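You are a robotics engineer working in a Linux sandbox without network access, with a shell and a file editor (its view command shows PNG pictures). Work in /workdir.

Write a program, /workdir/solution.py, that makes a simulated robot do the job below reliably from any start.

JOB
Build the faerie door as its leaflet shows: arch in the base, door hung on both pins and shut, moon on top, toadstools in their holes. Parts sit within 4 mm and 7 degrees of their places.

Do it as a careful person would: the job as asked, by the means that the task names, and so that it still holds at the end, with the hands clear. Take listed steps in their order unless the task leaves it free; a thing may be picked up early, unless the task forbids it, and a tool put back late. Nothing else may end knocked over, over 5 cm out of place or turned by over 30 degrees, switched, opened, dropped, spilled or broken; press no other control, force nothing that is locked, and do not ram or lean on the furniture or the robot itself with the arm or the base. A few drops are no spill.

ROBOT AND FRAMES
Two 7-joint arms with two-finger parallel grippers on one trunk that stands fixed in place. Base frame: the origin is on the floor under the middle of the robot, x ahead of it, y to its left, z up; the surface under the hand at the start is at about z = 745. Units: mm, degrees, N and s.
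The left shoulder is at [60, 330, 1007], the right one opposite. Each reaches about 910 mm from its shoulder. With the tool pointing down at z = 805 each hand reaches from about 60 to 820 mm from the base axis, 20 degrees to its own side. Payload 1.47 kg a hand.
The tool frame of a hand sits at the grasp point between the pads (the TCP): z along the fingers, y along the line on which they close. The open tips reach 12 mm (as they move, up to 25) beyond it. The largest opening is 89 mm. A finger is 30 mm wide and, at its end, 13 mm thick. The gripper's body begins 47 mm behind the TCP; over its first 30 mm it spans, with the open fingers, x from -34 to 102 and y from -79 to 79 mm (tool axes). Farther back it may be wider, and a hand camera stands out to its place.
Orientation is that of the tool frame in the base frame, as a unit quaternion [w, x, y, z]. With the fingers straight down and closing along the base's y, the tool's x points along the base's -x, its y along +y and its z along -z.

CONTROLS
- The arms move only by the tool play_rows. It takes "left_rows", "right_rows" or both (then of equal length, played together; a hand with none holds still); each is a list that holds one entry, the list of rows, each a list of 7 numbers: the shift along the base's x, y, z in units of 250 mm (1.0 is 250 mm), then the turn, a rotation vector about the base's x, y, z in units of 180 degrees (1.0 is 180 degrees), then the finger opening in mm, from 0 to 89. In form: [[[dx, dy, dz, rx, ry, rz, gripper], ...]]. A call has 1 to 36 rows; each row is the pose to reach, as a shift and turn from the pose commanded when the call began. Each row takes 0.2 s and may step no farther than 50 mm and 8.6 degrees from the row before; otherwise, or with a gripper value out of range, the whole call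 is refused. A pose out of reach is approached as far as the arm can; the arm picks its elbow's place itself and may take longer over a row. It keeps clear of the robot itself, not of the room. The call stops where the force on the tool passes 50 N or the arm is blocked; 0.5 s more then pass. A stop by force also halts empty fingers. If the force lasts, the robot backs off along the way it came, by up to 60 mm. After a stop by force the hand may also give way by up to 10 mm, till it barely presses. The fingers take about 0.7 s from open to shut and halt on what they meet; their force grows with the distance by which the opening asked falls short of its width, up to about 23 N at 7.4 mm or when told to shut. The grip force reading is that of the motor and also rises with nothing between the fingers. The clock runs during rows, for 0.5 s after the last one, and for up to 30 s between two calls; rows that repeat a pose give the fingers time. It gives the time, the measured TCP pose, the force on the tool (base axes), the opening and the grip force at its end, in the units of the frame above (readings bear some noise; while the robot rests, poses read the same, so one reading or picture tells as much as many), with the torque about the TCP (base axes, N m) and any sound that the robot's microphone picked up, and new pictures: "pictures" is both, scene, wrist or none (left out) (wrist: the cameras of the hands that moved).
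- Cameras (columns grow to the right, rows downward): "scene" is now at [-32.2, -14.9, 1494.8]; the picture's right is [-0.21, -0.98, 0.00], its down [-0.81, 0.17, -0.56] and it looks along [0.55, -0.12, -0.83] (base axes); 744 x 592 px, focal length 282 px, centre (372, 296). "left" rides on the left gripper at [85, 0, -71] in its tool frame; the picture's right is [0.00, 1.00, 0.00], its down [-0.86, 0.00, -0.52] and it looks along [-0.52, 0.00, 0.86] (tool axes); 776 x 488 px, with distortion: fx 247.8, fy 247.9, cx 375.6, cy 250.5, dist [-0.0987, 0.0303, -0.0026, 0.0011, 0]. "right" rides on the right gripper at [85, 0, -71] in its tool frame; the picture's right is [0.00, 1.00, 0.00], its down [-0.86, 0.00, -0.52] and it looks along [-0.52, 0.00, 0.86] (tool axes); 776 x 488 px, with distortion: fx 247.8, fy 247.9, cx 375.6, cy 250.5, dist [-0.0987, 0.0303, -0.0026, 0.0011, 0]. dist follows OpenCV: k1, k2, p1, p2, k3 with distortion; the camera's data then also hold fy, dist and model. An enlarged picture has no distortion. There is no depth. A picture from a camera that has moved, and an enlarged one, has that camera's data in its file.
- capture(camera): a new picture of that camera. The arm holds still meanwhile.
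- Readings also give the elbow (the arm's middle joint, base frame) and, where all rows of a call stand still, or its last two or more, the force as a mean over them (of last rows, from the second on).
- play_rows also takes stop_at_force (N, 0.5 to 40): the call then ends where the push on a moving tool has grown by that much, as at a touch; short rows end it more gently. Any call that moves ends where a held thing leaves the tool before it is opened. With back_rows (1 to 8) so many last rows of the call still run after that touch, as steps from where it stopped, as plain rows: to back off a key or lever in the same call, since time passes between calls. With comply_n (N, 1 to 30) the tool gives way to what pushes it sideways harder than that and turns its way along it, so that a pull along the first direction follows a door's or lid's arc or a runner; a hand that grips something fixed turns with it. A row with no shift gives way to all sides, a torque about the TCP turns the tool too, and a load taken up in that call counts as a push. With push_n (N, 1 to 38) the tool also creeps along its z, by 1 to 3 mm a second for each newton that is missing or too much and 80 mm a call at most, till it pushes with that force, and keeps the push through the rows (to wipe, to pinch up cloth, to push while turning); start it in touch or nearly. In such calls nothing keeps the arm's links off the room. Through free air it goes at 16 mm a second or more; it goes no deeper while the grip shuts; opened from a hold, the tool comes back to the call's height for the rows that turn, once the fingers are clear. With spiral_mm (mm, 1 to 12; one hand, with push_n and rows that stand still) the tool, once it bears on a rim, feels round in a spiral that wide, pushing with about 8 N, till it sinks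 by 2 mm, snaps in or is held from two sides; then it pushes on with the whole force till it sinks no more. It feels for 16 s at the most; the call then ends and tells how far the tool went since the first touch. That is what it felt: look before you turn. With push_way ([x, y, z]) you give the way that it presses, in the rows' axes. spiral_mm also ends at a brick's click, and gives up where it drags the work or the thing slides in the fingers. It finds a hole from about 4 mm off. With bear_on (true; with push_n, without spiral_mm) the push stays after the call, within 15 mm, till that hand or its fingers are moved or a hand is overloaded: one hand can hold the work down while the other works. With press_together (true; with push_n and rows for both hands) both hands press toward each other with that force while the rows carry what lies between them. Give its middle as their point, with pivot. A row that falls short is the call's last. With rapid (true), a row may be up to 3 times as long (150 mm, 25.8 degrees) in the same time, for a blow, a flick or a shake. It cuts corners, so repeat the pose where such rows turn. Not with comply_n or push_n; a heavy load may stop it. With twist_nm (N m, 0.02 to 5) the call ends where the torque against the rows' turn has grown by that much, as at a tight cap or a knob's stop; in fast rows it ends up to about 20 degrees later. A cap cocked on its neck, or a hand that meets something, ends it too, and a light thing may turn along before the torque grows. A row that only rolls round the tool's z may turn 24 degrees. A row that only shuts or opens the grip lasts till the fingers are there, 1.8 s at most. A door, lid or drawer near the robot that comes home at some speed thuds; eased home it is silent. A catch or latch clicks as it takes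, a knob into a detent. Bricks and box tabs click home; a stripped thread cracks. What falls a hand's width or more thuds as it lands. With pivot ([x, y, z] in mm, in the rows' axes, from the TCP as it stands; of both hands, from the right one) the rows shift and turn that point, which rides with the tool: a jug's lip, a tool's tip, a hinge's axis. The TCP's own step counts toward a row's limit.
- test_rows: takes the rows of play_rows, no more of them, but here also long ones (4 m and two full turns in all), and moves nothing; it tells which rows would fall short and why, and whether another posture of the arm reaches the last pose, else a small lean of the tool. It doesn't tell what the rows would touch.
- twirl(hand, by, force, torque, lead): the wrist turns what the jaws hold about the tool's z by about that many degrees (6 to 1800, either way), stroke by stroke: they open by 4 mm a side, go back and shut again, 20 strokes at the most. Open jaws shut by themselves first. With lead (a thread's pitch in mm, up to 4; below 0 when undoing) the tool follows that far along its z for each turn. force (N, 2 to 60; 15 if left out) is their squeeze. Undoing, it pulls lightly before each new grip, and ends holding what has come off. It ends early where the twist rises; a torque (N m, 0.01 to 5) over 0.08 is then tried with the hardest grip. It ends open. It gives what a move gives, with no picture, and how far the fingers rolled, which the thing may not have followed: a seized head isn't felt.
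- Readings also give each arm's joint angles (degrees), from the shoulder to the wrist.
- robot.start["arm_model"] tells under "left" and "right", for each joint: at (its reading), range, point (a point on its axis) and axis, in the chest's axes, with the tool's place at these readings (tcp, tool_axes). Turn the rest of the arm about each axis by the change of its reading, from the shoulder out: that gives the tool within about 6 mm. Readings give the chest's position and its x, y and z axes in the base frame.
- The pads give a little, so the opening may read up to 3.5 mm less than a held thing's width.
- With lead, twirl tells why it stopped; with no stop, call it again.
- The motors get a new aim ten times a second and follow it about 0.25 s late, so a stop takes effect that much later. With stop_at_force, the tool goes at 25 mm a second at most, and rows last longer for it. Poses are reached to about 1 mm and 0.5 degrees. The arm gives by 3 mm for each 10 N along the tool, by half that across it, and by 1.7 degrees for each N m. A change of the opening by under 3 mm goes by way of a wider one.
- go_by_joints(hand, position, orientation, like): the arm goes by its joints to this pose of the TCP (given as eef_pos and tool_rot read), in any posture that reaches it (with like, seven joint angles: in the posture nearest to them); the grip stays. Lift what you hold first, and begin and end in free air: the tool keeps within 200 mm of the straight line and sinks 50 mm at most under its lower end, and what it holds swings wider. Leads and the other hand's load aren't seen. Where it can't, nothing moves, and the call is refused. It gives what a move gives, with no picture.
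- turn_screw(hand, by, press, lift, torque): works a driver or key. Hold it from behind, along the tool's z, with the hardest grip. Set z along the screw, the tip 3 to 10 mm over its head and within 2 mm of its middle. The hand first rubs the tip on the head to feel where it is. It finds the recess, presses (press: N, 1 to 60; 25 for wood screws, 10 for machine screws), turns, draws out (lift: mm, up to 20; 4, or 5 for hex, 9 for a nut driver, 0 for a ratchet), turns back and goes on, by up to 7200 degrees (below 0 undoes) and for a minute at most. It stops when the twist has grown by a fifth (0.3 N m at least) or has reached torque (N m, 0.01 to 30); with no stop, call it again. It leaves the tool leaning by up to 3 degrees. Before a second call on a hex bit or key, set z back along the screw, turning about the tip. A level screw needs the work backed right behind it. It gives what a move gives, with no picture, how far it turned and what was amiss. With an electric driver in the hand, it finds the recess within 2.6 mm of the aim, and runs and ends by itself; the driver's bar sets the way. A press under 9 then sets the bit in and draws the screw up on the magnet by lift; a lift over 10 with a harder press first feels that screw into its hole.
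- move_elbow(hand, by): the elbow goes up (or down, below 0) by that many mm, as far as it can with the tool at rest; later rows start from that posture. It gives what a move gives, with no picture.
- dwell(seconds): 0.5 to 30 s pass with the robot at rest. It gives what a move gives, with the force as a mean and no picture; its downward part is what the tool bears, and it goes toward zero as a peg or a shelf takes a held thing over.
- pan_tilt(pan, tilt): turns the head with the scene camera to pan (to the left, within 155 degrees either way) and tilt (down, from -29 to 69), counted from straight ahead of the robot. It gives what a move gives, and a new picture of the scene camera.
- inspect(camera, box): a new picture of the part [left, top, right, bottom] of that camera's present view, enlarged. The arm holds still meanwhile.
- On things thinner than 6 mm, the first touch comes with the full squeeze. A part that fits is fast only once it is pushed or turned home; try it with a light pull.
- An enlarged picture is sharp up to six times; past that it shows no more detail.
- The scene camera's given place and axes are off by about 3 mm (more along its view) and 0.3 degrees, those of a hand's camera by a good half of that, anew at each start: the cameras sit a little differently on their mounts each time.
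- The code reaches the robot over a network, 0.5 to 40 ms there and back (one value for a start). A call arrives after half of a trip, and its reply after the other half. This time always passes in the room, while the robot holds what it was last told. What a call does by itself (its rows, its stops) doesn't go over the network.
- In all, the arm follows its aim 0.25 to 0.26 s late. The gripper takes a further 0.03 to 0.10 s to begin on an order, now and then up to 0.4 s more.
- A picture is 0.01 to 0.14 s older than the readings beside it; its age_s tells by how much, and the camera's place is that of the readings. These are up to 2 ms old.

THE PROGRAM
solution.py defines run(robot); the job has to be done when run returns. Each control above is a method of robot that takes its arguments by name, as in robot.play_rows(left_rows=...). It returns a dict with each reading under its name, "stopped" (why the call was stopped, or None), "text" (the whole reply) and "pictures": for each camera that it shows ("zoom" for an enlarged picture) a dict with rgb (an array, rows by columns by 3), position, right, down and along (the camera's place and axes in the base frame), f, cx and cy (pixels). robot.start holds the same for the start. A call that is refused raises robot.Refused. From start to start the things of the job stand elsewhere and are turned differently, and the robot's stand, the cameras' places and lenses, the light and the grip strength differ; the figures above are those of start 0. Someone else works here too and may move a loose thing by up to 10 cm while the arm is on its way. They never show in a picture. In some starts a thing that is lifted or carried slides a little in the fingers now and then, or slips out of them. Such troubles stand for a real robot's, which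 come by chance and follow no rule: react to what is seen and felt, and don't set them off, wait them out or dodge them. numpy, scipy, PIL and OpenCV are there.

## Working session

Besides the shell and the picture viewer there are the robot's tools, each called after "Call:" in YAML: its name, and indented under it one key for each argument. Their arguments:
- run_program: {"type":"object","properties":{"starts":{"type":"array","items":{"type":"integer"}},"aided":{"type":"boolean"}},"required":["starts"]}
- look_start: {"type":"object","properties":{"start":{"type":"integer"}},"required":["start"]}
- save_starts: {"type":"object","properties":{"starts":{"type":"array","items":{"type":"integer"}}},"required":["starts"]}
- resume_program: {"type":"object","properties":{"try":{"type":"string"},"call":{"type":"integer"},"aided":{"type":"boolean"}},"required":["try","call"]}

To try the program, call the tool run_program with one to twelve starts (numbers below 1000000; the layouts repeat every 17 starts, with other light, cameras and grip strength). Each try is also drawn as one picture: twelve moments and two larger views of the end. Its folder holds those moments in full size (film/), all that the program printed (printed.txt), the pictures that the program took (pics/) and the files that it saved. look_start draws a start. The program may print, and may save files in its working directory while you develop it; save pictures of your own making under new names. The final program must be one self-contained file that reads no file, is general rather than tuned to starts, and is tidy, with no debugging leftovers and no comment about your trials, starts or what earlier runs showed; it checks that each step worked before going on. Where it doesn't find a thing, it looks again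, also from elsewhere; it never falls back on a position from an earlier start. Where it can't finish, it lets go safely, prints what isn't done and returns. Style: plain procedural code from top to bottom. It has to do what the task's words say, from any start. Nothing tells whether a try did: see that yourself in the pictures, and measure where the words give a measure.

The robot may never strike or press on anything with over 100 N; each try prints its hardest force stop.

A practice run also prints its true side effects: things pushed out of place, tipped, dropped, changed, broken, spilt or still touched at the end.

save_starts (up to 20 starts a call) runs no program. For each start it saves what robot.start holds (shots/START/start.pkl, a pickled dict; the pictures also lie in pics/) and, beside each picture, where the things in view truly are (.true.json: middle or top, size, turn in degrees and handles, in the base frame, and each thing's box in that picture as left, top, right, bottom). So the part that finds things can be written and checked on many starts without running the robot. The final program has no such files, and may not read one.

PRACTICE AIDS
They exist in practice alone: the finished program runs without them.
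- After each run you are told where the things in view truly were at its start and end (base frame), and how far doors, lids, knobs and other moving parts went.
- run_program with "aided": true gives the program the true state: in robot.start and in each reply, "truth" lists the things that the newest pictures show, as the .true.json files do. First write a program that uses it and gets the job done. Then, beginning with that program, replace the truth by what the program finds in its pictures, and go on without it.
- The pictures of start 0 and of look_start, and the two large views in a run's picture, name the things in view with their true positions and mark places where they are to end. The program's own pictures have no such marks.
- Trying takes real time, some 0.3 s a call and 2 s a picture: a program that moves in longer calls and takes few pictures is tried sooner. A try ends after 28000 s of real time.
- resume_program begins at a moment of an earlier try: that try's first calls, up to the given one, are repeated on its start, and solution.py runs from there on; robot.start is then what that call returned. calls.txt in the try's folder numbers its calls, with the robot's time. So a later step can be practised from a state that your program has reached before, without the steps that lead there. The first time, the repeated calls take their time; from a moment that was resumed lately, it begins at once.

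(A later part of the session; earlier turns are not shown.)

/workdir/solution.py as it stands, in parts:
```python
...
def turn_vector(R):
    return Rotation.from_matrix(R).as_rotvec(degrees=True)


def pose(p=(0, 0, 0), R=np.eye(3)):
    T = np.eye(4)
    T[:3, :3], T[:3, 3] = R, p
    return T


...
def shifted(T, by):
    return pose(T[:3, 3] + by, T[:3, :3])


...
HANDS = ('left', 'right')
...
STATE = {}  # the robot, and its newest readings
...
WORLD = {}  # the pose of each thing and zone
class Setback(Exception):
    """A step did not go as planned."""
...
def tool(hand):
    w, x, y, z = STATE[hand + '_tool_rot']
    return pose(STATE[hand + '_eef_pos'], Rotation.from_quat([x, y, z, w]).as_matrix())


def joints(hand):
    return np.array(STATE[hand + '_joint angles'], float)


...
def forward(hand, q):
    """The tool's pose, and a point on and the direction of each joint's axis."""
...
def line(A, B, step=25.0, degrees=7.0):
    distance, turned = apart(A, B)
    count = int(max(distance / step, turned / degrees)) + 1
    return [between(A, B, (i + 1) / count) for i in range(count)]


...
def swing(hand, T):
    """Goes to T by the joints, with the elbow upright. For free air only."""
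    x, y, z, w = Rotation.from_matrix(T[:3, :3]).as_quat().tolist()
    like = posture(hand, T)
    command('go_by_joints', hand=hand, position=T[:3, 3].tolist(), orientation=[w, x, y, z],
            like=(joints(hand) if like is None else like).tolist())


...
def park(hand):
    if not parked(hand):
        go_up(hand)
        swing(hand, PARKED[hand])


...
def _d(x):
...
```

```bash
cd /workdir; cat dev/src/50_looking*; cat dev/src/60_planning*
```

```text
# ---------------------------------------------------------------- looking

PARTS = ('arch', 'door', 'moon', 'red', 'purple')
FREE = (20, 20, 20, 20, 20, 20)  # the doubt about a thing that may lie anyhow: along and about x, y and z
FLAT = (20, 20, 0.01, 0.002, 0.002, 10)  # the doubt about a thing that stands flat at a known height
FIXED = (0.001,) * 6
YAWS = dict(base=(-180, 180), board=(-175, -5), leaflet=(-125, -55), tray=(-110, -70))  # how each may be turned
# The turn that leaves a part's outline much the same, and the paint that gives it away.
REVERSED = dict(arch=(pose(R=turn(Z, 180)), 'iron'), door=(pose(R=turn(Z, 180)), 'iron'),
                red=(pose(128 * Z, turn(X, 180)), 'cream'), purple=(pose(98 * Z, turn(X, 180)), 'cream'))
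WHITE = {}  # for each camera: the table's colour
MOUNT = {}  # for each camera: its pose on the hand, or the correction of its given pose on the head


def camera_pose(picture):
    left, _, right = np.linalg.svd(np.array([picture['right'], picture['down'], picture['along']]).T)
    return pose(picture['position'], left @ right)


def camera_now(camera):
    return (STATE['scene'] if camera == 'scene' else tool(camera)) @ MOUNT[camera]


def robot_parts():
    """The hands and the links of the arms, which may hide things."""
    parts = [(hand_shape(round(STATE[hand + '_grip_width'])), tool(hand)) for hand in HANDS]
    for hand in HANDS:
        top, elbow, wrist = forward(hand, joints(hand))[1][[1, 3, 5]]
        for a, b in ((elbow, top), (wrist, elbow)):
            parts.append((ARM_LINK, pose(a, turn(unit(np.cross(Z, b - a)), angle(Z, b - a)))))
    return parts


def photograph(camera, points, margin=15):
    """An enlarged picture of the points, with some mm around them; a camera's first one takes in more of the table."""
    lens, margin = STATE['robot'].start['pictures'][camera], margin + 25 * (camera not in WHITE)
    local = apply(inverse(camera_now(camera)), points)
    depth = np.maximum(local[:, 2:], 40)
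    flat = np.vstack([(local[:, :2] + side * margin) / depth for side in (-1, 1)]).clip(-1.3, 1.3)
    k1, k2 = lens.get('dist', (0, 0))[:2]
    r2 = (flat ** 2).sum(axis=1, keepdims=True)
    size = np.array(lens['rgb'].shape[1::-1])
    pixels = (flat * (1 + k1 * r2 + k2 * r2 ** 2) * lens['f'] + (lens['cx'], lens['cy'])).clip(0, size)
    half = size / 2 * np.clip((np.ptp(pixels, axis=0) / size).max(), 1 / 6, 1)
    centre = np.clip((pixels.min(axis=0) + pixels.max(axis=0)) / 2, half, size - half)
    box = np.rint([*(centre - half), *(centre + half)]).astype(int).tolist()
    picture = command('inspect', camera=camera, box=box)['pictures']['zoom']
    shot = dict(rgb=cv2.GaussianBlur(np.float32(picture['rgb']), (0, 0), 0.8), f=picture['f'], maps={},
                camera=camera_now(camera), centre=np.array([picture['cx'], picture['cy']]) - 0.5, hands=robot_parts())
    if camera not in WHITE:
        WHITE[camera] = table_colour(shot)
    shot['rgb'] /= WHITE[camera]
    return shot


def table_colour(shot):
    """The table's colour in a picture: the greyest beside the board, and of that the half least like wood."""
    grid = apply(WORLD['table'], list(product(range(-450, 451, 10), range(-220, 221, 10), (0,))))
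    grid = grid[framed(shot, project(shot, grid)[0])]
    covers = [(SHAPES[name], WORLD[name]) for name in ('board', 'base') if name in WORLD] + shot['hands']
    bare = grid[~hidden(grid, shot['camera'][:3, 3], covers)]
    u, v = np.rint(project(shot, bare if len(bare) > 30 else grid)[0]).astype(int).T
    colours = shot['rgb'][v, u] + 1
    greyness = colours.min(axis=1) / colours.max(axis=1)
    colours = colours[greyness >= min(0.7, np.percentile(greyness, 85))]
    warmth = colours[:, 0] / colours[:, 2]
    colours = colours[warmth <= np.median(warmth)]
    return np.median(colours[colours.sum(axis=1) >= np.percentile(colours.sum(axis=1), 30)], axis=0)


def corners(name, T=None):
    return apply(WORLD[name] if T is None else T, SHAPES[name]['corners'])


def things_beside(name):
    return [n for n in WORLD if n != name and n not in ZONES]


def in_the_way(name, supports=True):
    """The other things that may hide some of this one."""
    names = PARTS + (('base', 'board') if supports else ())
    return ([(SHAPES[n], WORLD[n]) for n in names if n != name and n in WORLD]
            + [(SHAPES[n], tool(hand) @ G) for hand, (n, G) in HELD.items() if n != name])


def viewpoint(hand, middle, distance, sights, name=None, lean=10):
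    """Takes the hand to where its camera sees the middle from a new side. Gives whether it could."""
    lens, now, options = MOUNT[hand][:3, 3], joints(hand), []
    spot = lens + distance * np.array([-0.36, 0, 0.93])
    probes = apply(WORLD[name], painted(SHAPES[name])[:60, :3]) if name in WORLD else middle[None]
    for yaw, tilt, back in product(range(0, 360, 30), (-15, 0, 15, 30, 45), (0, 50, 110)):
        R = turn(Z, yaw) @ DOWN @ turn(Y, -tilt)
        T = pose(middle - R @ (spot + back * unit(spot - lens)), R)
        sight = unit(apply(T, lens) - middle)
        sameness = max([0] + [45 - angle(sight, earlier) for earlier in sights])
        options.append((sameness + 0.15 * back + 0.4 * abs(tilt - lean), T, sight))
    options.sort(key=lambda option: option[0])
    scored = []
    for cost, T, sight in options:
        if scored and cost > min(score[0] for score in scored) and len(scored) > 5:
            break
        q = posture(hand, T)
        if q is not None and room(hand, T, q, 89, HELD.get(hand)) > 12:
            covered = hidden(probes, apply(T, lens), in_the_way(name, False)).mean()
            scored.append((cost + 0.05 * abs(q - now).max() + 60 * covered, T, sight))
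    for _, T, sight in sorted(scored, key=lambda score: score[0])[:4]:
        if travel(hand, T):
            sights.append(sight)
            return True
    return False


def views(hand, name, leans, margin=20):
    """Pictures of a thing from several sides."""
    shape, sights = SHAPES[name], []
    middle, distance = apply(WORLD[name], shape['middle']), 165 + 0.9 * shape['radius']
    return [photograph(hand, corners(name), margin) for lean in leans
            if viewpoint(hand, middle, distance, sights, name, lean)]


def nearest_hand(point):
    """The hand to look with: the one that is out already, unless the point is far from it."""
    def cost(hand):
        distance = np.linalg.norm((point - shoulder(hand))[:2])
        return max(distance, 600) + 0.1 * distance + 60 * parked(hand)
    return min(HANDS, key=cost)


def close_views(name, leans=(10, 10), margin=20):
    """Like views, with the nearest hand, or with the other where that one finds no way."""
    hand = nearest_hand(WORLD[name][:3, 3])
    return views(hand, name, leans, margin) or views(other_hand(hand), name, leans, margin)


def best_of(*found):
    """The surest of some (pose, sureness) pairs."""
    return max(found, key=lambda candidate: candidate[1])


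def measure(name, T, shots, reaches=(6, 3, 1.5, 1), doubt=FREE, axes=np.eye(3)):
    """Fits a thing to pictures. Gives its pose, and from 0 to 1 how sure it is that the thing is there."""
    others = in_the_way(name)
    T, met, _ = fit(SHAPES[name], T, shots, reaches, doubt, axes, others)
    return T, met * min(1, colour_share(SHAPES[name], T, shots, others, SHAPES[name]['paint']) / 0.7)


def measure_part(name, T, shots, reaches=(6, 3, 1.5, 1)):
    """Like measure, but where a part looks much the same turned round, it finds out which way round it is."""
    if name not in REVERSED:
        return measure(name, T, shots, reaches, FLAT if name == 'base' else FREE)
    reverse, paint = REVERSED[name]
    found = [measure(name, guess, shots, reaches) for guess in (T, T @ reverse)]
    signs = [0.5 * colour_share(SHAPES[name], T, shots, in_the_way(name), PAINTS.index(paint)) + 0.3 * rests(name, T)
             for T, _ in found]
    return found[np.argmax([sure + sign for (_, sure), sign in zip(found, signs)])]


def measure_host(host, shots):
    """Sees whether a thing that parts go into is still in its place, and just where. The arch may lean."""
    leans, rocking = ((-5, 0, 5), 0.3) if host == 'arch' else ((), 0.01)
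    doubt, found = (1, 1, 0.15, rocking, rocking, 0.5), []
    for guess in [WORLD[host]] + [upright(WORLD[host]) @ pose(R=turn(X, lean)) for lean in leans]:
        if all(sure < 0.5 for _, sure in found):
            found += [measure(host, guess, shots, reaches, doubt) for reaches in ((3, 2, 1), (10, 6, 3, 2, 1))]
    T, sure = best_of(*found)
    if sure > 0.25:
        WORLD[host] = T
    return sure > 0.25


def check_host(name, shots):
    """If a part is near its seat, measures its host and sets the pictures right by it; a seated part moves along."""
    home = homes(name)[0] if name in PARTS else None
    if home and home['host'] in WORLD and np.linalg.norm((WORLD[name] - raised(home, 0))[:3, 3]) < 100:
        host = home['host']
        seated, on_host = at_home(name), inverse(WORLD[host]) @ WORLD[name]
        if measure_host(host, shots):
            for shot in shots:
                align(shot, host, (3, 1.5, 1), 0.5)
            if seated:
                WORLD[name] = WORLD[host] @ on_host


def align(shot, name, reaches, doubt):
    """Corrects a picture's camera by a thing whose pose is known. Gives the correction and the share of edges met."""
    _, met, correction = fit(SHAPES[name], WORLD[name], [shot], reaches, FIXED, others=in_the_way(name), mount=doubt)
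    shot['camera'] = shot['camera'] @ correction
    return correction, met


def rests(name, T):
    """Whether a part at T would touch something, and sink into nothing but its own seat."""
    points = apply(T, SHAPES[name]['points'])
    gap = {n: least_gap(SHAPES[n], WORLD[n], points) for n in ('table', *things_beside(name))}
    home = homes(name)[0]
    seated = home['host'] == 'base' and np.linalg.norm((T - raised(home, -home['depth']))[:3, 3]) < 15
    return min(gap.values()) < 8 and gap['table'] > -6 and gap.get('leaflet', 0) > -8 and (seated or gap['base'] > -5)


def search(name, shots, points):
    """The likeliest pose of a part near any of the points, however it lies, and how sure that is."""
    shape, others, found = SHAPES[name], in_the_way(name, False), [(None, 0)]
    skin = shape['skin'][shape['skin'][:, 6] == shape['paint'], :3]
    if 'leaflet' in WORLD:
        points = points[gaps(SHAPES['leaflet'], apply(inverse(WORLD['leaflet']), points)) > 6]
    for spot in colour_spots(shape, shots, points, others, 5):
        Rs = Rotation.from_quat(RANDOM.normal(size=(1500, 4))).as_matrix()
        ps = spot - np.einsum('nij,nj->ni', Rs, RANDOM.choice(skin, len(Rs)))
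        for guess, _ in climb(shape, Rs, ps, shots, others):
            T, sure = measure_part(name, guess, shots, (8, 4, 2, 1.5))
            found.append((T, sure * (1 if rests(name, T) else 0.4)))
        if max(sure for _, sure in found) > 0.5:
            break
    return best_of(*found)


def search_flat(name, shots, z, region):
    """The likeliest pose of a thing that stands flat at height z, and how sure that is."""
    yaws = YAWS[name]
    Rs = np.array([turn(Z, yaw) for yaw in RANDOM.uniform(*yaws, 2500)])
    ps = RANDOM.uniform((*region[0], z), (*region[1], z), (len(Rs), 3))
    found = []
    for guess, score in climb(SHAPES[name], Rs, ps, shots, in_the_way(name, False), np.array([X, Y]), np.array([Z])):
        for spin in (0, 180):
            T = guess @ pose(R=turn(Z, spin))
            if yaws[0] <= np.degrees(np.arctan2(T[1, 0], T[0, 0])) <= yaws[1]:
                T, sure = measure(name, T, shots, (16, 8, 4, 2), FLAT)
                found.append((T, sure * min(1, max(score, 0) / 0.6)))
    return best_of(*found, (None, 0))


def search_furniture(name, shots):
    """The board lies on the table and the base on the board; the leaflet stands behind them."""
    x, _, z = WORLD['table'][:3, 3]
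    near, far = (x + 150, x + 450) if name == 'leaflet' else (280, 800)
    return search_flat(name, shots, z + 9 * (name == 'base'), ((near, -480), (far, 480)))


def grid_around(T, half_width, half_depth, step=8):
    """Points over the table around a pose."""
    xs, ys = np.arange(-half_width, half_width + 1, step), np.arange(-half_depth, half_depth + 1, step)
    return apply(T, list(product(xs, ys, (6, 16, 35, 60, 80, 120))))


def set_board(T):
    WORLD.update(board=T, table=T, clutter=pose(T[:3, 3]))


def scene_picture(pan, tilt):
    """Both arms out of the way, and the table as the head sees it."""
    for hand in HANDS:
        park(hand)
    STATE['scene'] = camera_pose(command('pan_tilt', pan=pan, tilt=tilt)['pictures']['scene'])
    return photograph('scene', apply(WORLD['table'], list(product((-450, 450), (-250, 380), (0, 220)))), 0)


def find_furniture():
    """The board, the base and the leaflet, roughly, from the head; it looks again where it is in doubt."""
    best = dict(board=0.15, base=0.15, leaflet=0.15)
    for pan, tilt in ((0, 52), (-12, 47), (12, 56)):
        shots = [scene_picture(pan, tilt)]
        for name in best:
            T, sure = search_furniture(name, shots)
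            if sure > best[name]:
                WORLD[name], best[name] = T, sure
                if name == 'board':
                    set_board(T)
        if min(best.values()) > 0.3:
            break
    if 'board' not in WORLD or 'base' not in WORLD:
        raise Setback('the board or the base is not to be seen')


def calibration_views(hand):
    """Pictures of the base at several turns and leans of the hand, and the base's pose that suits them all."""
    for _ in range(3):
        shots, doubt = views(hand, 'base', (0, 35, 0, 35)), (20, 20, 20, 0.005, 0.005, 20)
        T, _, correction = fit(SHAPES['base'], WORLD['base'], shots, (16, 8, 4, 2, 1.5, 1), doubt, mount=1)
        corrected = [dict(shot, camera=shot['camera'] @ correction) for shot in shots]
        if len(shots) > 2 and min(measure('base', T, [shot], (1.5,), FIXED)[1] for shot in corrected) > 0.25:
            WORLD['base'] = T
            return shots, T
        WHITE.pop(hand, None)
        find_furniture()
    raise Setback(f'the {hand} camera does not see the base')


def calibrate():
    """Finds how each camera sits on its hand, and the height of the board."""
    expected, near = WORLD['base'][2, 3], nearest_hand(WORLD['base'][:3, 3])
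    seen = {hand: calibration_views(hand) for hand in (near, other_hand(near))}
    height = np.median([expected] + [T[2, 3] for _, T in seen.values()])
    for hand, (shots, T) in seen.items():
        level = shifted(T, Z * (height - T[2, 3]))
        WORLD['base'], _, correction = fit(SHAPES['base'], level, shots, (16, 8, 4, 2, 1.5, 1), FLAT, mount=1)
        MOUNT[hand] = MOUNT[hand] @ correction
    set_board(shifted(WORLD['board'], Z * (height - 9 - WORLD['board'][2, 3])))


def overview(hand):
    """Wide pictures of the board and the table around it, from above and from other sides each time."""
< truncated lines 304-418 >
... (T, covered, lean, penalty), spin in product(variants, (0, 180)):
            T = T @ pose(R=turn(Z, spin))
            hinges_unseen = name in ('arch', 'door') and T[0, 0] > 0.5
            if covered > (0.08 if name == 'door' and grip else 0.25) * most:
                found.append(dict(T=T, width=width, kind=(grip, lean, spin),
                                  cost=cost + penalty + 30 * (1 - covered / most) + 12 * hinges_unseen))
    return sorted(found, key=lambda grasp: grasp['cost'])


def hung(degrees):
    """The door on its pins and opened so far, in the arch's frame."""
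    return pose(HINGE_ON_ARCH, turn(Z, -degrees)) @ pose(-HINGE_ON_DOOR)


def berth(host, seat, depth, aside=(0, 0, 0), cost=0):
    """A part's seat in a host's frame. It is lowered by depth, after coming in from aside."""
    return dict(host=host, seat=seat, depth=depth, aside=np.array(aside, float), cost=cost)


def homes(name):
    """Where the leaflet has each part."""
    if name == 'arch':
        return [berth('base', pose((0, 32, 13.7)), 14.3)]
    if name == 'door':
        return [berth('arch', hung(a), 15.5, (0, -20, 0), 0.1 * abs(a - 70)) for a in range(50, 111, 10)]
    if name == 'moon':
        return [berth('arch', pose((0, 0, 153), turn(Z, spin)), 8.5) for spin in (0, 180)]
    hole = (68, -26, 13) if name == 'red' else (-73.9, -28, 13)
    return [berth('base', pose(hole, turn(Z, spin)), 15) for spin in range(0, 360, 20)]


def surroundings(name):
    """Points on all the things but this one."""
    return np.vstack([apply(WORLD[n], SHAPES[n]['points']) for n in things_beside(name)])


def openness(name, spots):
    """How far each of some level spots is from the other things that rise over it; tall things count as nearer."""
    taken = surroundings(name) - spots[0, 2] * Z
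    taken = taken[taken[:, 2] > 3]
    return (np.linalg.norm(spots[:, None, :2] - taken[:, :2], axis=2) - 0.3 * taken[:, 2]).min(axis=1)


def on_board(name, lean):
    """The roomiest spots on the board for a part that leans so, best with its top towards the robot."""
    R, spots = turn(lean), np.array(list(product(range(-170, 171, 34), range(-100, 101, 25), (9,))))
    middle, lowest = R @ SHAPES[name]['middle'], (SHAPES[name]['corners'] @ R.T)[:, 2].min()
    clear = openness(name, apply(WORLD['board'], spots))
    return [berth('board', pose(spots[i], turn(Z, spin)) @ pose((-middle[0], -middle[1], -lowest), R), 0,
                  cost=0.15 * (clear.max() - clear[i]) + 6 * (1 + (turn(Z, spin) @ R)[1, 2]))
            for i in np.argsort(-clear)[:10] for spin in range(0, 360, 30)]


def stands(name):
    """Where a part can stand upright, to be taken anew."""
    if name == 'moon':
        return on_board(name, 0 * X)
    spot = dict(arch=(-130, 70, 9), door=(-130, -40, 9), red=(100, -95.2, 9), purple=(170, -95.2, 9))[name]
    spins = range(0, 360, 20 if 'round' in SHAPES[name] else 180)
    return [berth('board', pose(spot, turn(Z, spin)), 12) for spin in spins]


def beds(name, T):
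    """Where a part can lie: a list of places for each way of lying, the least turn from T first."""
    leans = sorted(LYING[name], key=lambda lean: angle(turn(lean)[2], T[2, :3]))
    return [on_board(name, lean) for lean in leans]


def raised(goal, height, aside=0):
    """A part's pose at a height over the mouth of its seat."""
    return WORLD[goal['host']] @ shifted(goal['seat'], Z * (goal['depth'] + height) + aside * goal['aside'])


def freed(name, T):
    """Where a part is lifted to first: up, and the door also out from over the pins."""
    near_pins = (name == 'door' and 'arch' in WORLD
                 and np.linalg.norm(apply(T, HINGE_ON_DOOR) - apply(WORLD['arch'], HINGE_ON_ARCH)) < 25)
    return shifted(T, 25 * Z - (20 * WORLD['arch'][:3, 1] if near_pins else 0))


def clear_of(name, grasp):
    """The tool's pose in the part's frame when drawn back till the fingers are clear of it."""
    x, _, z = apply(inverse(grasp), SHAPES[name]['points']).T
    return grasp @ pose((0, 0, z[abs(x) < 25].min() - 45))


def opened(width):
    return min(89, width + 14)


def can_pass(hand, poses, opening, **options):
    """Whether the arm can pass through all the poses with room to spare."""
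    q = None
    for T in poses:
        q = posture(hand, T, q)
        if q is None or room(hand, T, q, opening, **options) < 0:
            return False
    return True


def fits_hand(name, grasp):
    """Whether nothing but the pads would touch the part."""
    points, width = apply(inverse(grasp['T']), SHAPES[name]['points']), grasp['width']
    return all(least_gap(hand_shape(round(opening)), pose((0, 0, -back)), points) > least
               for opening, back, least in ((width + 2, 0, 0.5), (opened(width), 0, 2), (opened(width), 20, 2)))


def can_take(hand, name, T, grasp, ignore=(), extra=0):
    at, clear, options = T @ grasp['T'], T @ clear_of(name, grasp['T']), dict(ignore=(name, *ignore), extra=extra)
    return (can_pass(hand, [at, between(at, clear, 0.4), clear], opened(grasp['width']), **options)
            and can_pass(hand, [at, shifted(at, 25 * Z), freed(name, T) @ grasp['T']], grasp['width'], **options))


def can_put(hand, name, grasp, goal, ignore=(), extra=0):
    seat, options = raised(goal, -goal['depth']), dict(load=(name, inverse(grasp['T'])), extra=extra)
    coming = [raised(goal, height, aside) @ grasp['T'] for height, aside in ((5, 0), (11, 0), (11, 1), (22, 1))]
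    return (can_take(hand, name, seat, grasp, ignore, extra)
            and can_pass(hand, [seat @ grasp['T']], grasp['width'], ignore=(name, goal['host'], *ignore), **options)
            and can_pass(hand, coming, grasp['width'], ignore=(name, *ignore), **options))


def lean_cost(tools):
    lean = np.degrees(np.arccos(np.clip(-tools[..., 2, 2], -1, 1)))
    return np.where(lean < 82, 0.3 * lean + 0.006 * lean ** 2, np.inf)


def stretch(hand, tools):
    """A cost for wrists far from the shoulder, or very near it."""
    wrists = tools[..., :2, 3] - 250 * tools[..., :2, 2]
    distance = np.linalg.norm(wrists - shoulder(hand)[:2], axis=-1)
    return np.where(distance > 790, np.inf, 0.04 * abs(distance - np.clip(distance, 340, 540)))


def lowest_tip(T, width):
    tips = [(x, y * (width / 2 + 6), fingertip(width) - z)
            for x, z in ((-16, 2.5), (-13.5, 0), (13.5, 0), (16, 2.5)) for y in (-1, 1)]
    return apply(T, tips)[:, 2].min()


def same_poses(name):
    """The poses in which a part would look just as it does."""
    T = WORLD[name]
    if 'round' not in SHAPES[name]:
        return [T]
    level = unit(np.cross(Z, T[:3, 2]))
    T = pose(T[:3, 3], np.array([level, np.cross(T[:3, 2], level), T[:3, 2]]).T) if angle(T[:3, 2], Z) > 1 else T
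    return [T @ pose(R=turn(Z, spin)) for spin in range(0, 180, 15)]


def candidate_moves(name, goals, tried):
    """The (hand, part's pose, grasp) choices that keep the tips off the ground, and each one's cost for each goal."""
    floor, seats = corners(name)[:, 2].min(), np.array([raised(goal, -goal['depth']) for goal in goals])
    mouth = seats[0, 2, 3] + goals[0]['depth'] if seats[0, 2, 2] > 0.9 else WORLD['board'][2, 3] + 9
    choices, costs = [], []
    for T in same_poses(name):
        kinds = []
        for grasp in grasps(name):
            at, there, width = T @ grasp['T'], seats @ grasp['T'], grasp['width']
            if (at[2, 2] > -0.3 or there[0, 2, 2] > -0.1 or kinds.count(grasp['kind']) > 1
                    or lowest_tip(at, width) < floor + 0.8 or lowest_tip(there[0], width) < mouth + 1.5):
                continue
            kinds.append(grasp['kind'])
            turning = np.degrees(np.arccos(np.clip((there[:, :3, :3] * at[:3, :3]).sum(axis=(1, 2)) / 2 - 0.5, -1, 1)))
            cost = grasp['cost'] + lean_cost(at) + lean_cost(there) + 0.02 * turning + [goal['cost'] for goal in goals]
            for hand in HANDS:
                choices.append((hand, T, grasp))
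                costs.append(cost + stretch(hand, at) + stretch(hand, there) + 2 * parked(hand)
                             + (0, 8, np.inf)[tried.count((name, hand, grasp['kind']))])
    return choices, np.reshape(costs, (-1, len(goals)))


def can_carry(hand, name, T, grasp, goal):
    """Whether there is a clear path for a part from T to over a goal."""
    start, end = freed(name, T) @ grasp['T'], raised(goal, 22, 1) @ grasp['T']
    q0, q1, lying = posture(hand, start), posture(hand, end), WORLD.pop(name)
    load = name, inverse(grasp['T'])
    path = q0 is not None and q1 is not None and route(hand, start, q0, end, q1, grasp['width'], load)
    WORLD[name] = lying
    return bool(path)


def plan_move(name, goals, tried, most=500, **options):
    """The easiest hand and grasp that take a part from where it is to one of the goals, or None."""
    choices, costs = candidate_moves(name, goals, tried)
    takes, puts, routes = {}, {}, 0
    for row, column in zip(*np.unravel_index(np.argsort(costs, axis=None), costs.shape)):
        (hand, T, grasp), goal = choices[row], goals[column]
        ending = hand, id(grasp), column
        if costs[row, column] > most or len(takes) + len(puts) > 2000 or routes > 12:
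            break
        if row not in takes and puts.get(ending, True):
            takes[row] = fits_hand(name, grasp) and can_take(hand, name, T, grasp, **options)
        if takes.get(row) and ending not in puts:
            puts[ending] = can_put(hand, name, grasp, goal, **options)
        if takes.get(row) and puts[ending]:
            routes += 1
            if can_carry(hand, name, T, grasp, goal):
                WORLD[name] = T
                takes[row] = way_to(hand, T @ clear_of(name, grasp['T']), opened(grasp['width']))
                if takes[row]:
                    return hand, grasp, goal
    return None


def first_plan(name, ways, tried):
    """The plan for the first of the (goals, options) ways that has one, or None."""
    return next(filter(None, (plan_move(name, goals, tried, **options) for goals, options in ways)), None)


def ways_home(name):
    return [(homes(name), options) for options in (dict(extra=6, most=30), dict(extra=2, most=45), {})]


def ways_to_stand(name):
    return [] if standing(name) else [(stands(name), options) for options in (dict(extra=6, most=70), {})]


def ways_to_lie(name):
    return [(goals, options) for options in (dict(extra=3), {}, dict(ignore=('clutter',)))
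            for goals in beds(name, WORLD[name])]


def slides(name, foot):
    """The level shifts that take a loose part freely to a more open place, and not towards the table's edge.

    Gives each with what it gains.
    """
    points, board, found = apply(WORLD[name], SHAPES[name]['points']) + 4 * Z, WORLD['board'][:3, 3], []

    def gap(shift):
        return min(least_gap(SHAPES[n], WORLD[n], points + shift, 1) for n in things_beside(name))

    least = gap(0) - 3
    for bearing in range(0, 360, 15):
        shifts = np.outer(range(0, 81, 10), turn(Z, bearing) @ X)
        worth = openness(name, foot + shifts) - 0.2 * np.linalg.norm(foot + shifts - board, axis=1)
        free = np.cumprod([gap(s) > least and s[0] > min(-1, board[0] - 110 - foot[0]) for s in shifts])
        best = np.argmax(np.where(free, worth, -np.inf)[2:]) + 2
        if free[best] and worth[best] > worth[0]:
            found.append((shifts[best], worth[best] - worth[0]))
    return found


def shoves(name):
    """Ways to slide a loose part with the closed fingers: the hand, the tool's pose behind the part, and the shift."""
    points, others, fingers, options = apply(WORLD[name], SHAPES[name]['points']), surroundings(name), hand_shape(0), []
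    foot = np.r_[apply(WORLD[name], SHAPES[name]['middle'])[:2], points[:, 2].min()]
    leans = [0 * X] + [lean * turn(Z, bearing) @ X for lean in (20, 40, 55) for bearing in range(0, 360, 45)]
    for (shift, gain), lean, spin in product(slides(name, foot), leans, range(0, 360, 90)):
        heading = turn(Z, np.degrees(np.arctan2(shift[1], shift[0])))
        T = pose(foot, turn(lean) @ heading @ turn(Z, spin) @ DOWN) @ pose((0, 0, -fingertip(0)))
        cost, rise = lean_cost(T) + 6 * (spin % 180 == 0) - gain, foot[2] - lowest_tip(T, 0)
        options += [(cost + abs(aside) + 0.4 * height, shifted(T, heading @ (0, aside, rise + height)), shift)
                    for aside, height in product((0, -12, 12), (2.5, 12, 22, 31))]
    for _, behind, shift in sorted(options, key=lambda option: option[0]):
        gap = least_gap(fingers, behind, points, 5)
        if gap > -1.5:
            continue
        while gap < 4.5:
            behind = shifted(behind, -max(5 - gap, 2) * unit(shift))
            gap = least_gap(fingers, behind, points, 5)
        if least_gap(fingers, behind, others, 1) < 1:
            continue
        sweep = line(behind, shifted(behind, shift + 5 * unit(shift)), 12)
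        coming, going = ([T @ pose((0, 0, -back)) for back in (0, 30, 60)] for T in (behind, sweep[-1]))
        for hand in sorted(HANDS, key=lambda hand: stretch(hand, behind)):
            if can_pass(hand, coming, 0) and can_pass(hand, sweep + going, 0, ignore=(name,)):
                yield hand, behind, shift


def standing(name):
    """Whether a part is in its rack; the moon has none, and stands on the board."""
    if name != 'moon':
        return any(sits(name, WORLD[name], goal) for goal in stands(name))
    T = inverse(WORLD['board']) @ WORLD[name]
    return T[2, 2] > 0.99 and abs(T[2, 3] - 9) < 3


def neighbours(name):
    """The parts still to come that lie loose near a part or near its place, nearest first."""
    spots = np.array([apply(WORLD[name], SHAPES[name]['middle']), raised(homes(name)[0], 0)[:3, 3]])
    later = [n for n in PARTS[PARTS.index(name) + 1:] if n in WORLD and not at_home(n)]
    distance = {n: np.linalg.norm((spots - apply(WORLD[n], SHAPES[n]['middle']))[:, :2], axis=1).min() for n in later}
    return sorted((n for n in later if distance[n] < 150), key=distance.get)


def sits(name, T, goal):
    """Whether a part at T is in a goal's seat; beside it, the part would stand higher."""
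    seat = raised(goal, -goal['depth'])
    x, y, z = (inverse(seat) @ T)[:3, 3]
    turned = angle(T[:3, 2], seat[:3, 2]) if 'round' in SHAPES[name] else apart(T, seat)[1]
    return np.hypot(x, y) < 5 and -4 < z < 2.8 and turned < 6.5


def on_pins(T):
    """Whether the door at T would be down on both pins."""
    rings = np.outer((22, 72), Z)
    misses = apply(T, HINGE_ON_DOOR + rings) - apply(WORLD['arch'], HINGE_ON_ARCH + rings)
    return np.linalg.norm(misses, axis=1).max() < 3.8


def door_angle():
    """How far the door stands open."""
    door = inverse(WORLD['arch']) @ WORLD['door']
    return -np.degrees(np.arctan2(door[1, 0], door[0, 0]))


def at_home(name):
    if name not in WORLD or homes(name)[0]['host'] not in WORLD:
        return False
    return on_pins(WORLD[name]) if name == 'door' else any(sits(name, WORLD[name], goal) for goal in homes(name))
```

```bash
cd /workdir; cat runs/028_start24/printed.txt | head -30; ls runs/028_start24/pics | tail -12; grep -n "shove\|WEDGE" runs/028_start*/log.txt | cut -c1-220; cat dev/exp_wedge.py
```

```text
moon: the right arm did not get there (None)
moon: the right arm did not get there (None)
moon: the right arm did not get there (None)
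moon: the right arm did not get there (None)
moon: the right arm did not get there (None)
moon: the right arm did not get there (None)
moon: the right arm did not get there (None)
moon: the right arm did not get there (None)
moon: the right arm did not get there (None)
moon: the right arm did not get there (None)
moon: the right arm did not get there (None)
moon: the right arm did not get there (None)
moon: the right arm did not get there (None)
moon: the right arm did not get there (None)
Not done: moon, red, purple
calls 220 pics 62 clock 434.2 real 316
187_zoom.json
187_zoom.png
189_zoom.json
189_zoom.png
200_zoom.json
200_zoom.png
201_zoom.json
201_zoom.png
202_zoom.json
202_zoom.png
203_zoom.json
203_zoom.png
runs/028_start18/log.txt:181:149  235s  WEDGE moon
runs/028_start18/log.txt:182:149  235s  shove moon 
runs/028_start18/log.txt:269:214  342s  WEDGE red
runs/028_start18/log.txt:270:214  342s  shove red 
runs/028_start18/log.txt:363:289  455s  WEDGE purple
runs/028_start18/log.txt:364:289  455s  shove purple 
runs/028_start18/log.txt:394:301  498s   shove purple 
runs/028_start18/log.txt:423:311  548s   shove purple 
runs/028_start21/log.txt:184:141  233s  WEDGE moon
runs/028_start21/log.txt:185:141  233s  shove moon 
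runs/028_start21/log.txt:345:267  450s  WEDGE purple
runs/028_start21/log.txt:346:267  450s  shove purple 
runs/028_start22/log.txt:165:136  226s  WEDGE moon
runs/028_start22/log.txt:166:136  226s  shove moon 
runs/028_start22/log.txt:244:157  277s   shove moon 
runs/028_start22/log.txt:396:263  478s  WEDGE red
runs/028_start22/log.txt:397:263  478s  shove red 
runs/028_start22/log.txt:482:331  593s  WEDGE purple
runs/028_start22/log.txt:483:331  593s  shove purple 
runs/028_start28/log.txt:500:372  533s  WEDGE moon
runs/028_start28/log.txt:501:372  533s  shove moon 
runs/028_start28/log.txt:502:372  534s   !! shove there is no way to move the moon
runs/028_start28/log.txt:558:406  622s  WEDGE red
runs/028_start28/log.txt:559:406  622s  shove red 
runs/028_start28/log.txt:622:459  710s  WEDGE purple
runs/028_start28/log.txt:623:459  710s  shove purple 
runs/028_start33/log.txt:202:164  271s  WEDGE moon
runs/028_start33/log.txt:203:164  271s  shove moon 
runs/028_start33/log.txt:235:175  293s   shove moon 
runs/028_start33/log.txt:266:185  317s   shove moon 
runs/028_start33/log.txt:298:196  342s   shove moon 
runs/028_start33/log.txt:395:273  459s  WEDGE red
runs/028_start33/log.txt:396:273  459s  shove red 
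runs/028_start33/log.txt:492:348  571s  WEDGE purple
runs/028_start33/log.txt:493:348  571s  shove purple 


# ======== practice: before a part's step, lay it down and push it against the base or the tray
_WEDGE = ['moon', 'red', 'purple']
_fit_part, _slides = fit_part, slides
def _towards(name, foot):
    pts = apply(WORLD[name], SHAPES[name]['points']) + 3 * Z; out = []
    for b in range(0, 360, 15):
        way = turn(Z, b) @ X
        for mm in range(0, 150, 3):
            g = {n: least_gap(SHAPES[n], WORLD[n], pts + mm * way, 3) for n in things_beside(name)}
            n = min(g, key=g.get)
            if g[n] < 1.5:
                if n in ('base', 'tray') and mm > 3: out.append((mm * way, 100 - 0.5 * mm))
                break
    return out
def fit_part(name):
    global slides
    if name in _WEDGE:
        _WEDGE.remove(name)
        try:
            locate(name)
            if WORLD[name][2, 2] > 0.9:
                plan = first_plan(name, ways_to_lie(name), [])
                if plan: take(plan[0], name, plan[1]); put(plan[0], plan[2]); locate(name)
            slides = _towards; _log('WEDGE', name); shove(name)
        except Setback as e:
            _log('wedge failed', e); recover()
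        slides = _slides
    return _fit_part(name)
```

View /workdir/runs/028_start24/film.png

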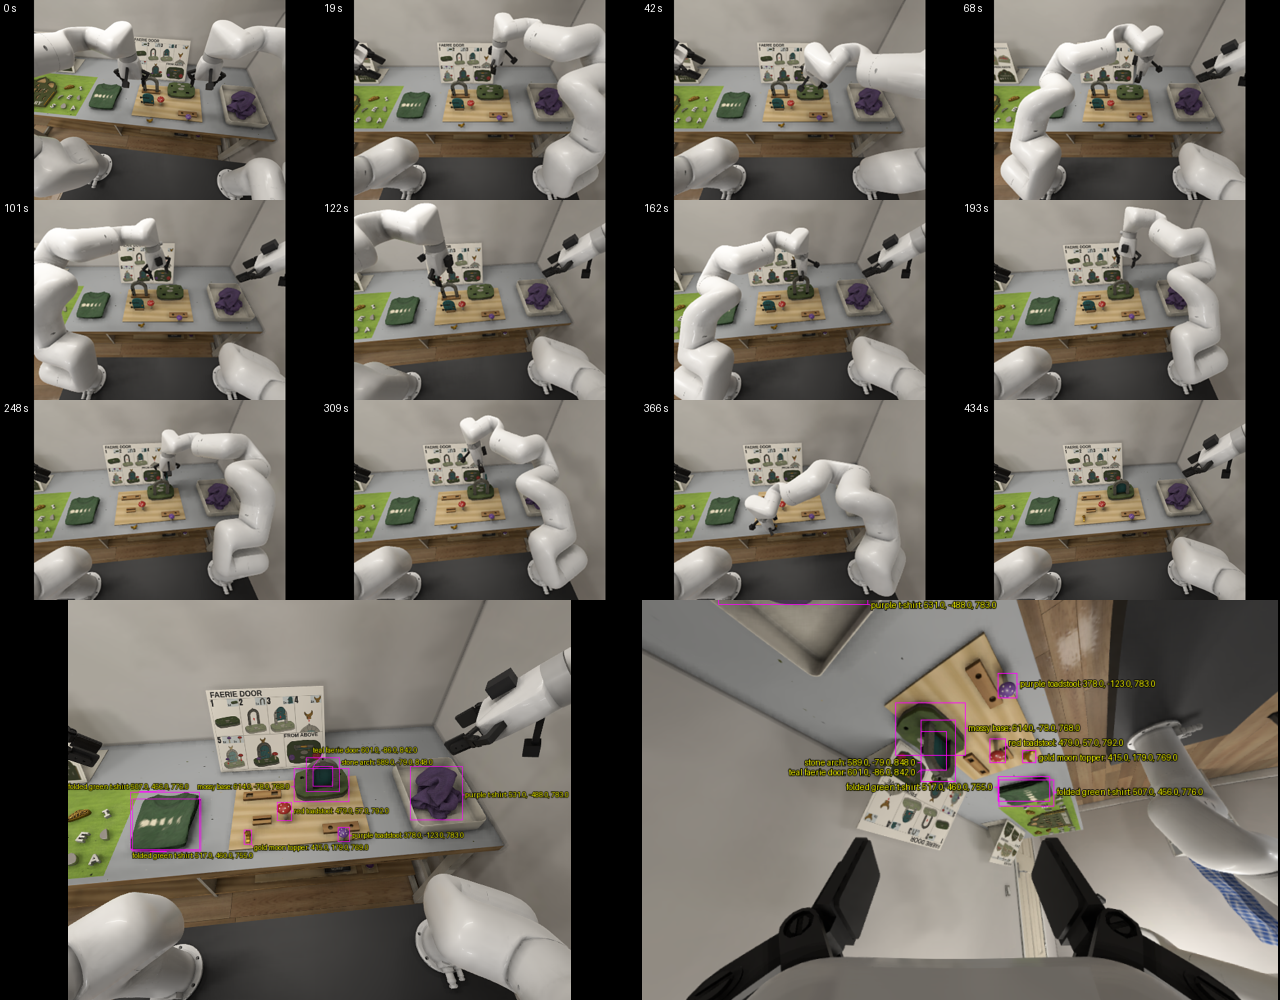

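```bash
cd /workdir; sed -n 300,420p dev/src/50_looking*; sed -n 1,45p dev/src/60_planning*
```

```text
def overview(hand):
    """Wide pictures of the board and the table around it, from above and from other sides each time."""
    shots, sights = [], [turn(Z, RANDOM.uniform(0, 360)) @ turn(Y, 20) @ Z]
    for x in (-120, 120, 0):
        middle = apply(WORLD['board'], (x, 0, 20))
        if viewpoint(hand, middle, 340, sights, lean=0):
            area = apply(WORLD['board'], list(product((x - 230, x + 230), (-220, 220), (0,))))
            shots.append(photograph(hand, area, 0))
    return shots


def confirm_furniture(name, shots):
    """Measures the board, the base or the leaflet where it was last seen, or else searches for it."""
    T, sure = measure(name, WORLD[name], shots, (16, 8, 4, 2), FLAT) if name in WORLD else (None, 0)
    if sure < 0.3:
        T, sure = best_of((T, sure), search_furniture(name, shots))
    if sure > 0.2:
        WORLD[name] = T


def find_parts(shots):
    """Confirms each part where it was last seen, or else searches the whole table for it."""
    for name in ('door', 'red', 'purple', 'moon', 'arch'):
        if any(name == held for held, _ in HELD.values()):
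            continue
        T, sure = measure(name, WORLD[name], shots, (8, 4, 2, 1.5)) if name in WORLD else (None, 0)
        if sure < 0.4:
            T, sure = best_of((T, sure), search(name, shots, grid_around(WORLD['board'], 400, 300)))
        if sure > 0.15:
            WORLD[name] = T


def find_tray():
    """Measures the tray, for work close to it; while in doubt, it adds pictures from other sides."""
    x, y, z = WORLD['tray'][:3, 3]
    rim, sights, shots, found = apply(WORLD['tray'], (-115, 0, 55)), [], [], [(WORLD['tray'], 0.12)]
    while len(found) < 4 and best_of(*found)[1] < 0.2:
        shots += [photograph('right', corners('tray'), 70) for _ in range(2) if viewpoint('right', rim, 330, sights)]
        found.append(search_flat('tray', shots, z, ((x - 90, y - 130), (x + 90, y + 50))) if shots else (None, 0))
    WORLD['tray'] = best_of(*found)[0]
    WORLD['wall'] = pose(Y * min(0, WORLD['tray'][1, 3] + 430))  # the wall is no nearer than the tray's far side


def survey():
    """Looks over the whole table from a safe height."""
    for hand in HANDS:
        go_up(hand)
    WORLD['unknown'] = WORLD['table']
    shots = overview(nearest_hand(WORLD['board'][:3, 3]))
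    del WORLD['unknown']
    on_base = {name: inverse(WORLD['base']) @ WORLD[name] for name in PARTS if at_home(name)}
    for name in ('base', 'board'):
        confirm_furniture(name, shots)
    set_board(WORLD['board'])
    WORLD.update({name: WORLD['base'] @ T for name, T in on_base.items()})
    scene = scene_picture(RANDOM.uniform(-8, 8), 52)
    MOUNT['scene'] = MOUNT['scene'] @ align(scene, 'base', (16, 8, 4, 2), 1.5)[0]
    confirm_furniture('leaflet', [scene])
    find_parts(shots + [scene])


def locate(name):
    """Measures a thing from close by; if it is not where it was, looks around it and then over the whole table.

    Gives whether it was found.
    """
    for _ in range(7):
        if name in WORLD:
            before, loose, shots = WORLD[name], name in PARTS and not at_home(name), close_views(name)
            if shots:
                check_host(name, shots)
            T, sure = measure_part(name, WORLD[name], shots) if shots else (None, 0)
            if sure < 0.45 and shots and name in PARTS:
                ground = pose((*apply(before, SHAPES[name]['middle'])[:2], WORLD['table'][2, 3]))
                T, sure = best_of((T, sure), search(name, shots, grid_around(ground, 100, 100, 5)))
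            if sure > 0.3:
                WORLD[name] = T
                if len(shots) > 1 and np.linalg.norm((corners(name) - corners(name, before)).mean(axis=0)) < 25:
                    return True
                if loose:
                    continue
        survey()
    print(f'The {name} is not to be found.')
    return False


# ---------------------------------------------------------------- choosing grasps and places

# Ways to hold each part: the middle between the pads, the closing axis, the width, how far the tips best reach
# past the middle, how far the hand may lean about that axis from over the part's top, and a cost.
GRIPS = dict(arch=[((0, 0, 139), Y, 16, 24, 40, 0), ((45, 0, 65), X, 22, 9, 180, 10),
                   ((-45, 0, 62), X, 22, 9, 180, 15)],
             door=[((0, 0, 98), Y, 6, 18, 40, 0), ((0, 0, 47), X, 74, 6, 180, 10)],
             moon=[((0, 0, 7), Y, 14, 4, 120, 0), ((0, 0, 22), Y, 11, 10, 180, 6), ((0, 0, 30), X, 40, 18, 180, 6)],
             red=[((0, 0, 62.7), X, 48, 16, 180, 0), ((0, 0, 34), X, 14, 8, 180, 15)],
             purple=[((0, 0, 48), X, 36, 16, 180, 0), ((0, 0, 22), X, 10.4, 7, 180, 15)])
# The turns from upright at which each part lies still, or sinks onto its side when let go.
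LYING = dict(arch=[-90 * X, 86 * X], door=[-90 * X, 90 * X], moon=[-92 * X, 92 * X, 66 * Y, -66 * Y],
             red=[74 * X, 90 * X], purple=[74 * X, 90 * X])


@lru_cache(maxsize=None)
def grasps(name):
    """All tool poses in a part's frame that put enough of the pads on it."""
    found, skin = [], SHAPES[name]['skin']
    for grip, (middle, axis, width, best_depth, most_lean, cost) in enumerate(GRIPS[name]):
        side, tip = (skin[:, :3] - middle) @ axis, fingertip(width)
        touch = (abs(abs(side) - width / 2) < 0.8) & (np.sign(side) * (skin[:, 3:6] @ axis) > 0.8)
        leans, depths, variants = range(-most_lean, most_lean + 1, 10), range(best_depth, -7, -2), []
        for lean, depth, aside in product(leans, depths, (0, -5, 5, -9, 9, -13, 13)):
            R = turn(axis, lean) @ np.array([np.cross(axis, -Z), axis, -Z]).T
            T = pose(middle + R @ (aside, 0, depth - tip), R)
            x, _, z = apply(inverse(T), skin[touch, :3]).T
            covered = ((abs(x) < 15) & (z < tip - 0.7) & (z > tip - 37)).sum()
            variants.append((T, covered, lean, 0.3 * (best_depth - depth + abs(aside))))
        most = max(covered for _, covered, _, _ in variants)
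        for (T, covered, lean, penalty), spin in product(variants, (0, 180)):
            T = T @ pose(R=turn(Z, spin))
            hinges_unseen = name in ('arch', 'door') and T[0, 0] > 0.5
            if covered > (0.08 if name == 'door' and grip else 0.25) * most:
                found.append(dict(T=T, width=width, kind=(grip, lean, spin),
                                  cost=cost + penalty + 30 * (1 - covered / most) + 12 * hinges_unseen))
    return sorted(found, key=lambda grasp: grasp['cost'])


def hung(degrees):
    """The door on its pins and opened so far, in the arch's frame."""
    return pose(HINGE_ON_ARCH, turn(Z, -degrees)) @ pose(-HINGE_ON_DOOR)
```

```bash
cd /workdir; cat dev/mk.sh; cat > dev/exp_stuck.py <<'EOF'


# ======== practice: why do rows fall short near the trunk?
def _rows(hand, poses):
    start = tool(hand)
    return [[*((T[:3, 3] - start[:3, 3]) / 250).tolist(), *(turn_vector(T[:3, :3] @ start[:3, :3].T) / 180).tolist(), 89.0] for T in poses]
def prepare():
    WORLD.update(table=pose((480, -40, 745)), wall=pose(), bounds=pose())
    for hand in HANDS: park(hand)
    q = np.array([89, 27, -16, 114, -72, 51, 130.])
    T = forward('right', q)[0]
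    print(_d(T), forward('right', q)[1].round(), forward('left', joints('left'))[1].round())
    for dx, dz in ((120, 150), (60, 100)):
        try:
            swing('right', shifted(T, (dx, -60, dz)))
        except Setback as e: print(e); continue
        print('at', _d(tool('right')), joints('right'))
        for tgt in (T, shifted(T, (0, 0, 100)), shifted(T, (-30, 0, 150)), shifted(T, (0, -170, 100)), shifted(T, (-80, -170, 100)), shifted(T, (-150, -170, 100)), shifted(T, (-150, -170, 0))):
            r = STATE['robot'].test_rows(right_rows=[_rows('right', line(tool('right'), tgt, 12))])
            print(_d(tgt), len(line(tool('right'), tgt, 12)), r['text'][:700]); print()
    raise Setback('end')
EOF
dev/mk.sh dev/exp_stuck.py; wc -l solution.py
```

```text
#!/bin/bash
cd /workdir
if [ "$1" = final ]; then cat dev/src/[1-7]*.py > solution.py; else cat dev/src/[1-9]*.py "$@" > solution.py; fi
python3 -m py_compile solution.py && wc -l solution.py
2028 solution.py
2028 solution.py
```

Call:
run_program:
  starts: [24]
  aided: true

```text
start 24: the program ran to its end; ended at 17 s after 19 calls; force stops 0; side effects: none; picture: runs/029_start24/film.png
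truly, at the start (base frame, mm): mossy base middle [614.0, -78.0, 768.0], turned 91.0 degrees; stone arch middle [580.0, 140.0, 835.0], turned -90.0 degrees; teal faerie door middle [472.0, 148.0, 810.0], turned -90.0 degrees; gold moon topper middle [346.0, 112.0, 763.0], turned -75.0 degrees; red toadstool middle [479.0, 57.0, 792.0], turned 71.0 degrees; purple toadstool middle [378.0, -123.0, 783.0], turned -103.0 degrees; faerie door project board middle [517.0, 10.0, 755.0], turned -90.0 degrees; folded green t-shirt middle [507.0, 456.0, 776.0], turned -89.0 degrees; folded green t-shirt middle [517.0, 460.0, 755.0], turned -91.0 degrees; purple t-shirt middle [531.0, -488.0, 783.0]; laundry tray middle [527.0, -480.0, 772.0], turned -90.0 degrees; door leaflet middle [822.0, 100.0, 878.0], turned -91.0 degrees
truly, at the end (base frame, mm): mossy base middle [614.0, -78.0, 768.0], turned 91.0 degrees; stone arch middle [580.0, 140.0, 835.0], turned -90.0 degrees; teal faerie door middle [472.0, 148.0, 810.0], turned -90.0 degrees; gold moon topper middle [346.0, 112.0, 763.0], turned -75.0 degrees; red toadstool middle [479.0, 57.0, 792.0], turned 71.0 degrees; purple toadstool middle [378.0, -123.0, 783.0], turned -103.0 degrees; faerie door project board middle [517.0, 10.0, 755.0], turned -90.0 degrees; folded green t-shirt middle [507.0, 456.0, 776.0], turned -89.0 degrees; folded green t-shirt middle [517.0, 460.0, 755.0], turned -91.0 degrees
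<358.8,167.2,859.6 yaw0.0 z(0.842,-0.003,-0.54)> [[  60. -330. 1007.]
 [  60. -330. 1007.]
 [  62. -197. 1268.]
 [  78. -152. 1245.]
 [ 177.  110. 1034.]
 [ 177.  110. 1034.]
 [ 233.  168.  940.]] [[  60.  330. 1007.]
 [  60.  330. 1007.]
 [ -23.  270. 1282.]
 [  16.  300. 1300.]
 [ 286.  510. 1379.]
 [ 286.  510. 1379.]
 [ 366.  489. 1288.]]
at <478.2,107.6,1009.4 yaw-0.5 z(0.842,-0.005,-0.54)> [ 53.    9.6   6.2 113.9 -74.6  49.6 108.5]
<358.8,167.2,859.6 yaw0.0 z(0.842,-0.003,-0.54)> 17 every row is in reach

<358.8,167.2,959.6 yaw0.0 z(0.842,-0.003,-0.54)> 12 every row is in reach

<328.8,167.2,1009.6 yaw0.0 z(0.842,-0.003,-0.54)> 14 right hand would fall short: row 14 (row 14: the arm would meet the other arm; short by 8.0 mm and 0.0 degrees; another posture of the arm reaches the last pose)

<358.8,-2.8,959.6 yaw0.0 z(0.842,-0.003,-0.54)> 15 every row is in reach

<278.8,-2.8,959.6 yaw0.0 z(0.842,-0.003,-0.54)> 20 every row is in reach

<208.8,-2.8,959.6 yaw0.0 z(0.842,-0.003,-0.54)> 25 every row is in reach

<208.8,-2.8,859.6 yaw0.0 z(0.842,-0.003,-0.54)> 28 every row is in reach

at <418.9,106.8,959.4 yaw-0.6 z(0.843,-0.003,-0.54)> [ 62.4   9.1   3.2 121.6 -77.1  52.5 119.2]
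<358.8,167.2,859.6 yaw0.0 z(0.842,-0.003,-0.54)> 11 every row is in reach

<358.8,167.2,959.6 yaw0.0 z(0.842,-0.003,-0.54)> 8 right hand would fall short: row 8 (row 8: the arm would meet the other arm; short by 6.0 mm and 0.0 degrees; another posture of the arm reaches the last pose)

<328.8,167.2,1009.6 yaw0.0 z(0.842,-0.003,-0.54)> 10 right hand would fall short: row 10 (row 10: the arm would meet the other arm; short by 11.0 mm and 0.0 degrees; no clear posture reaches the last pose from here; it does with the tool turned by [8.0, 0.0, 13.0] degrees about the base axes)

<358.8,-2.8,959.6 yaw0.0 z(0.842,-0.003,-0.54)> 11 every row is in reach

<278.8,-2.8,959.6 yaw0.0 z(0.842,-0.003,-0.54)> 15 every row is in reach

<208.8,-2.8,959.6 yaw0.0 z(0.842,-0.003,-0.54)> 20 every row is in reach

<208.8,-2.8,859.6 yaw0.0 z(0.842,-0.003,-0.54)> 22 every row is in reach

end
Not done: arch, door, moon, red, purple
calls 5 pics 0 clock 16.7 real 9
```

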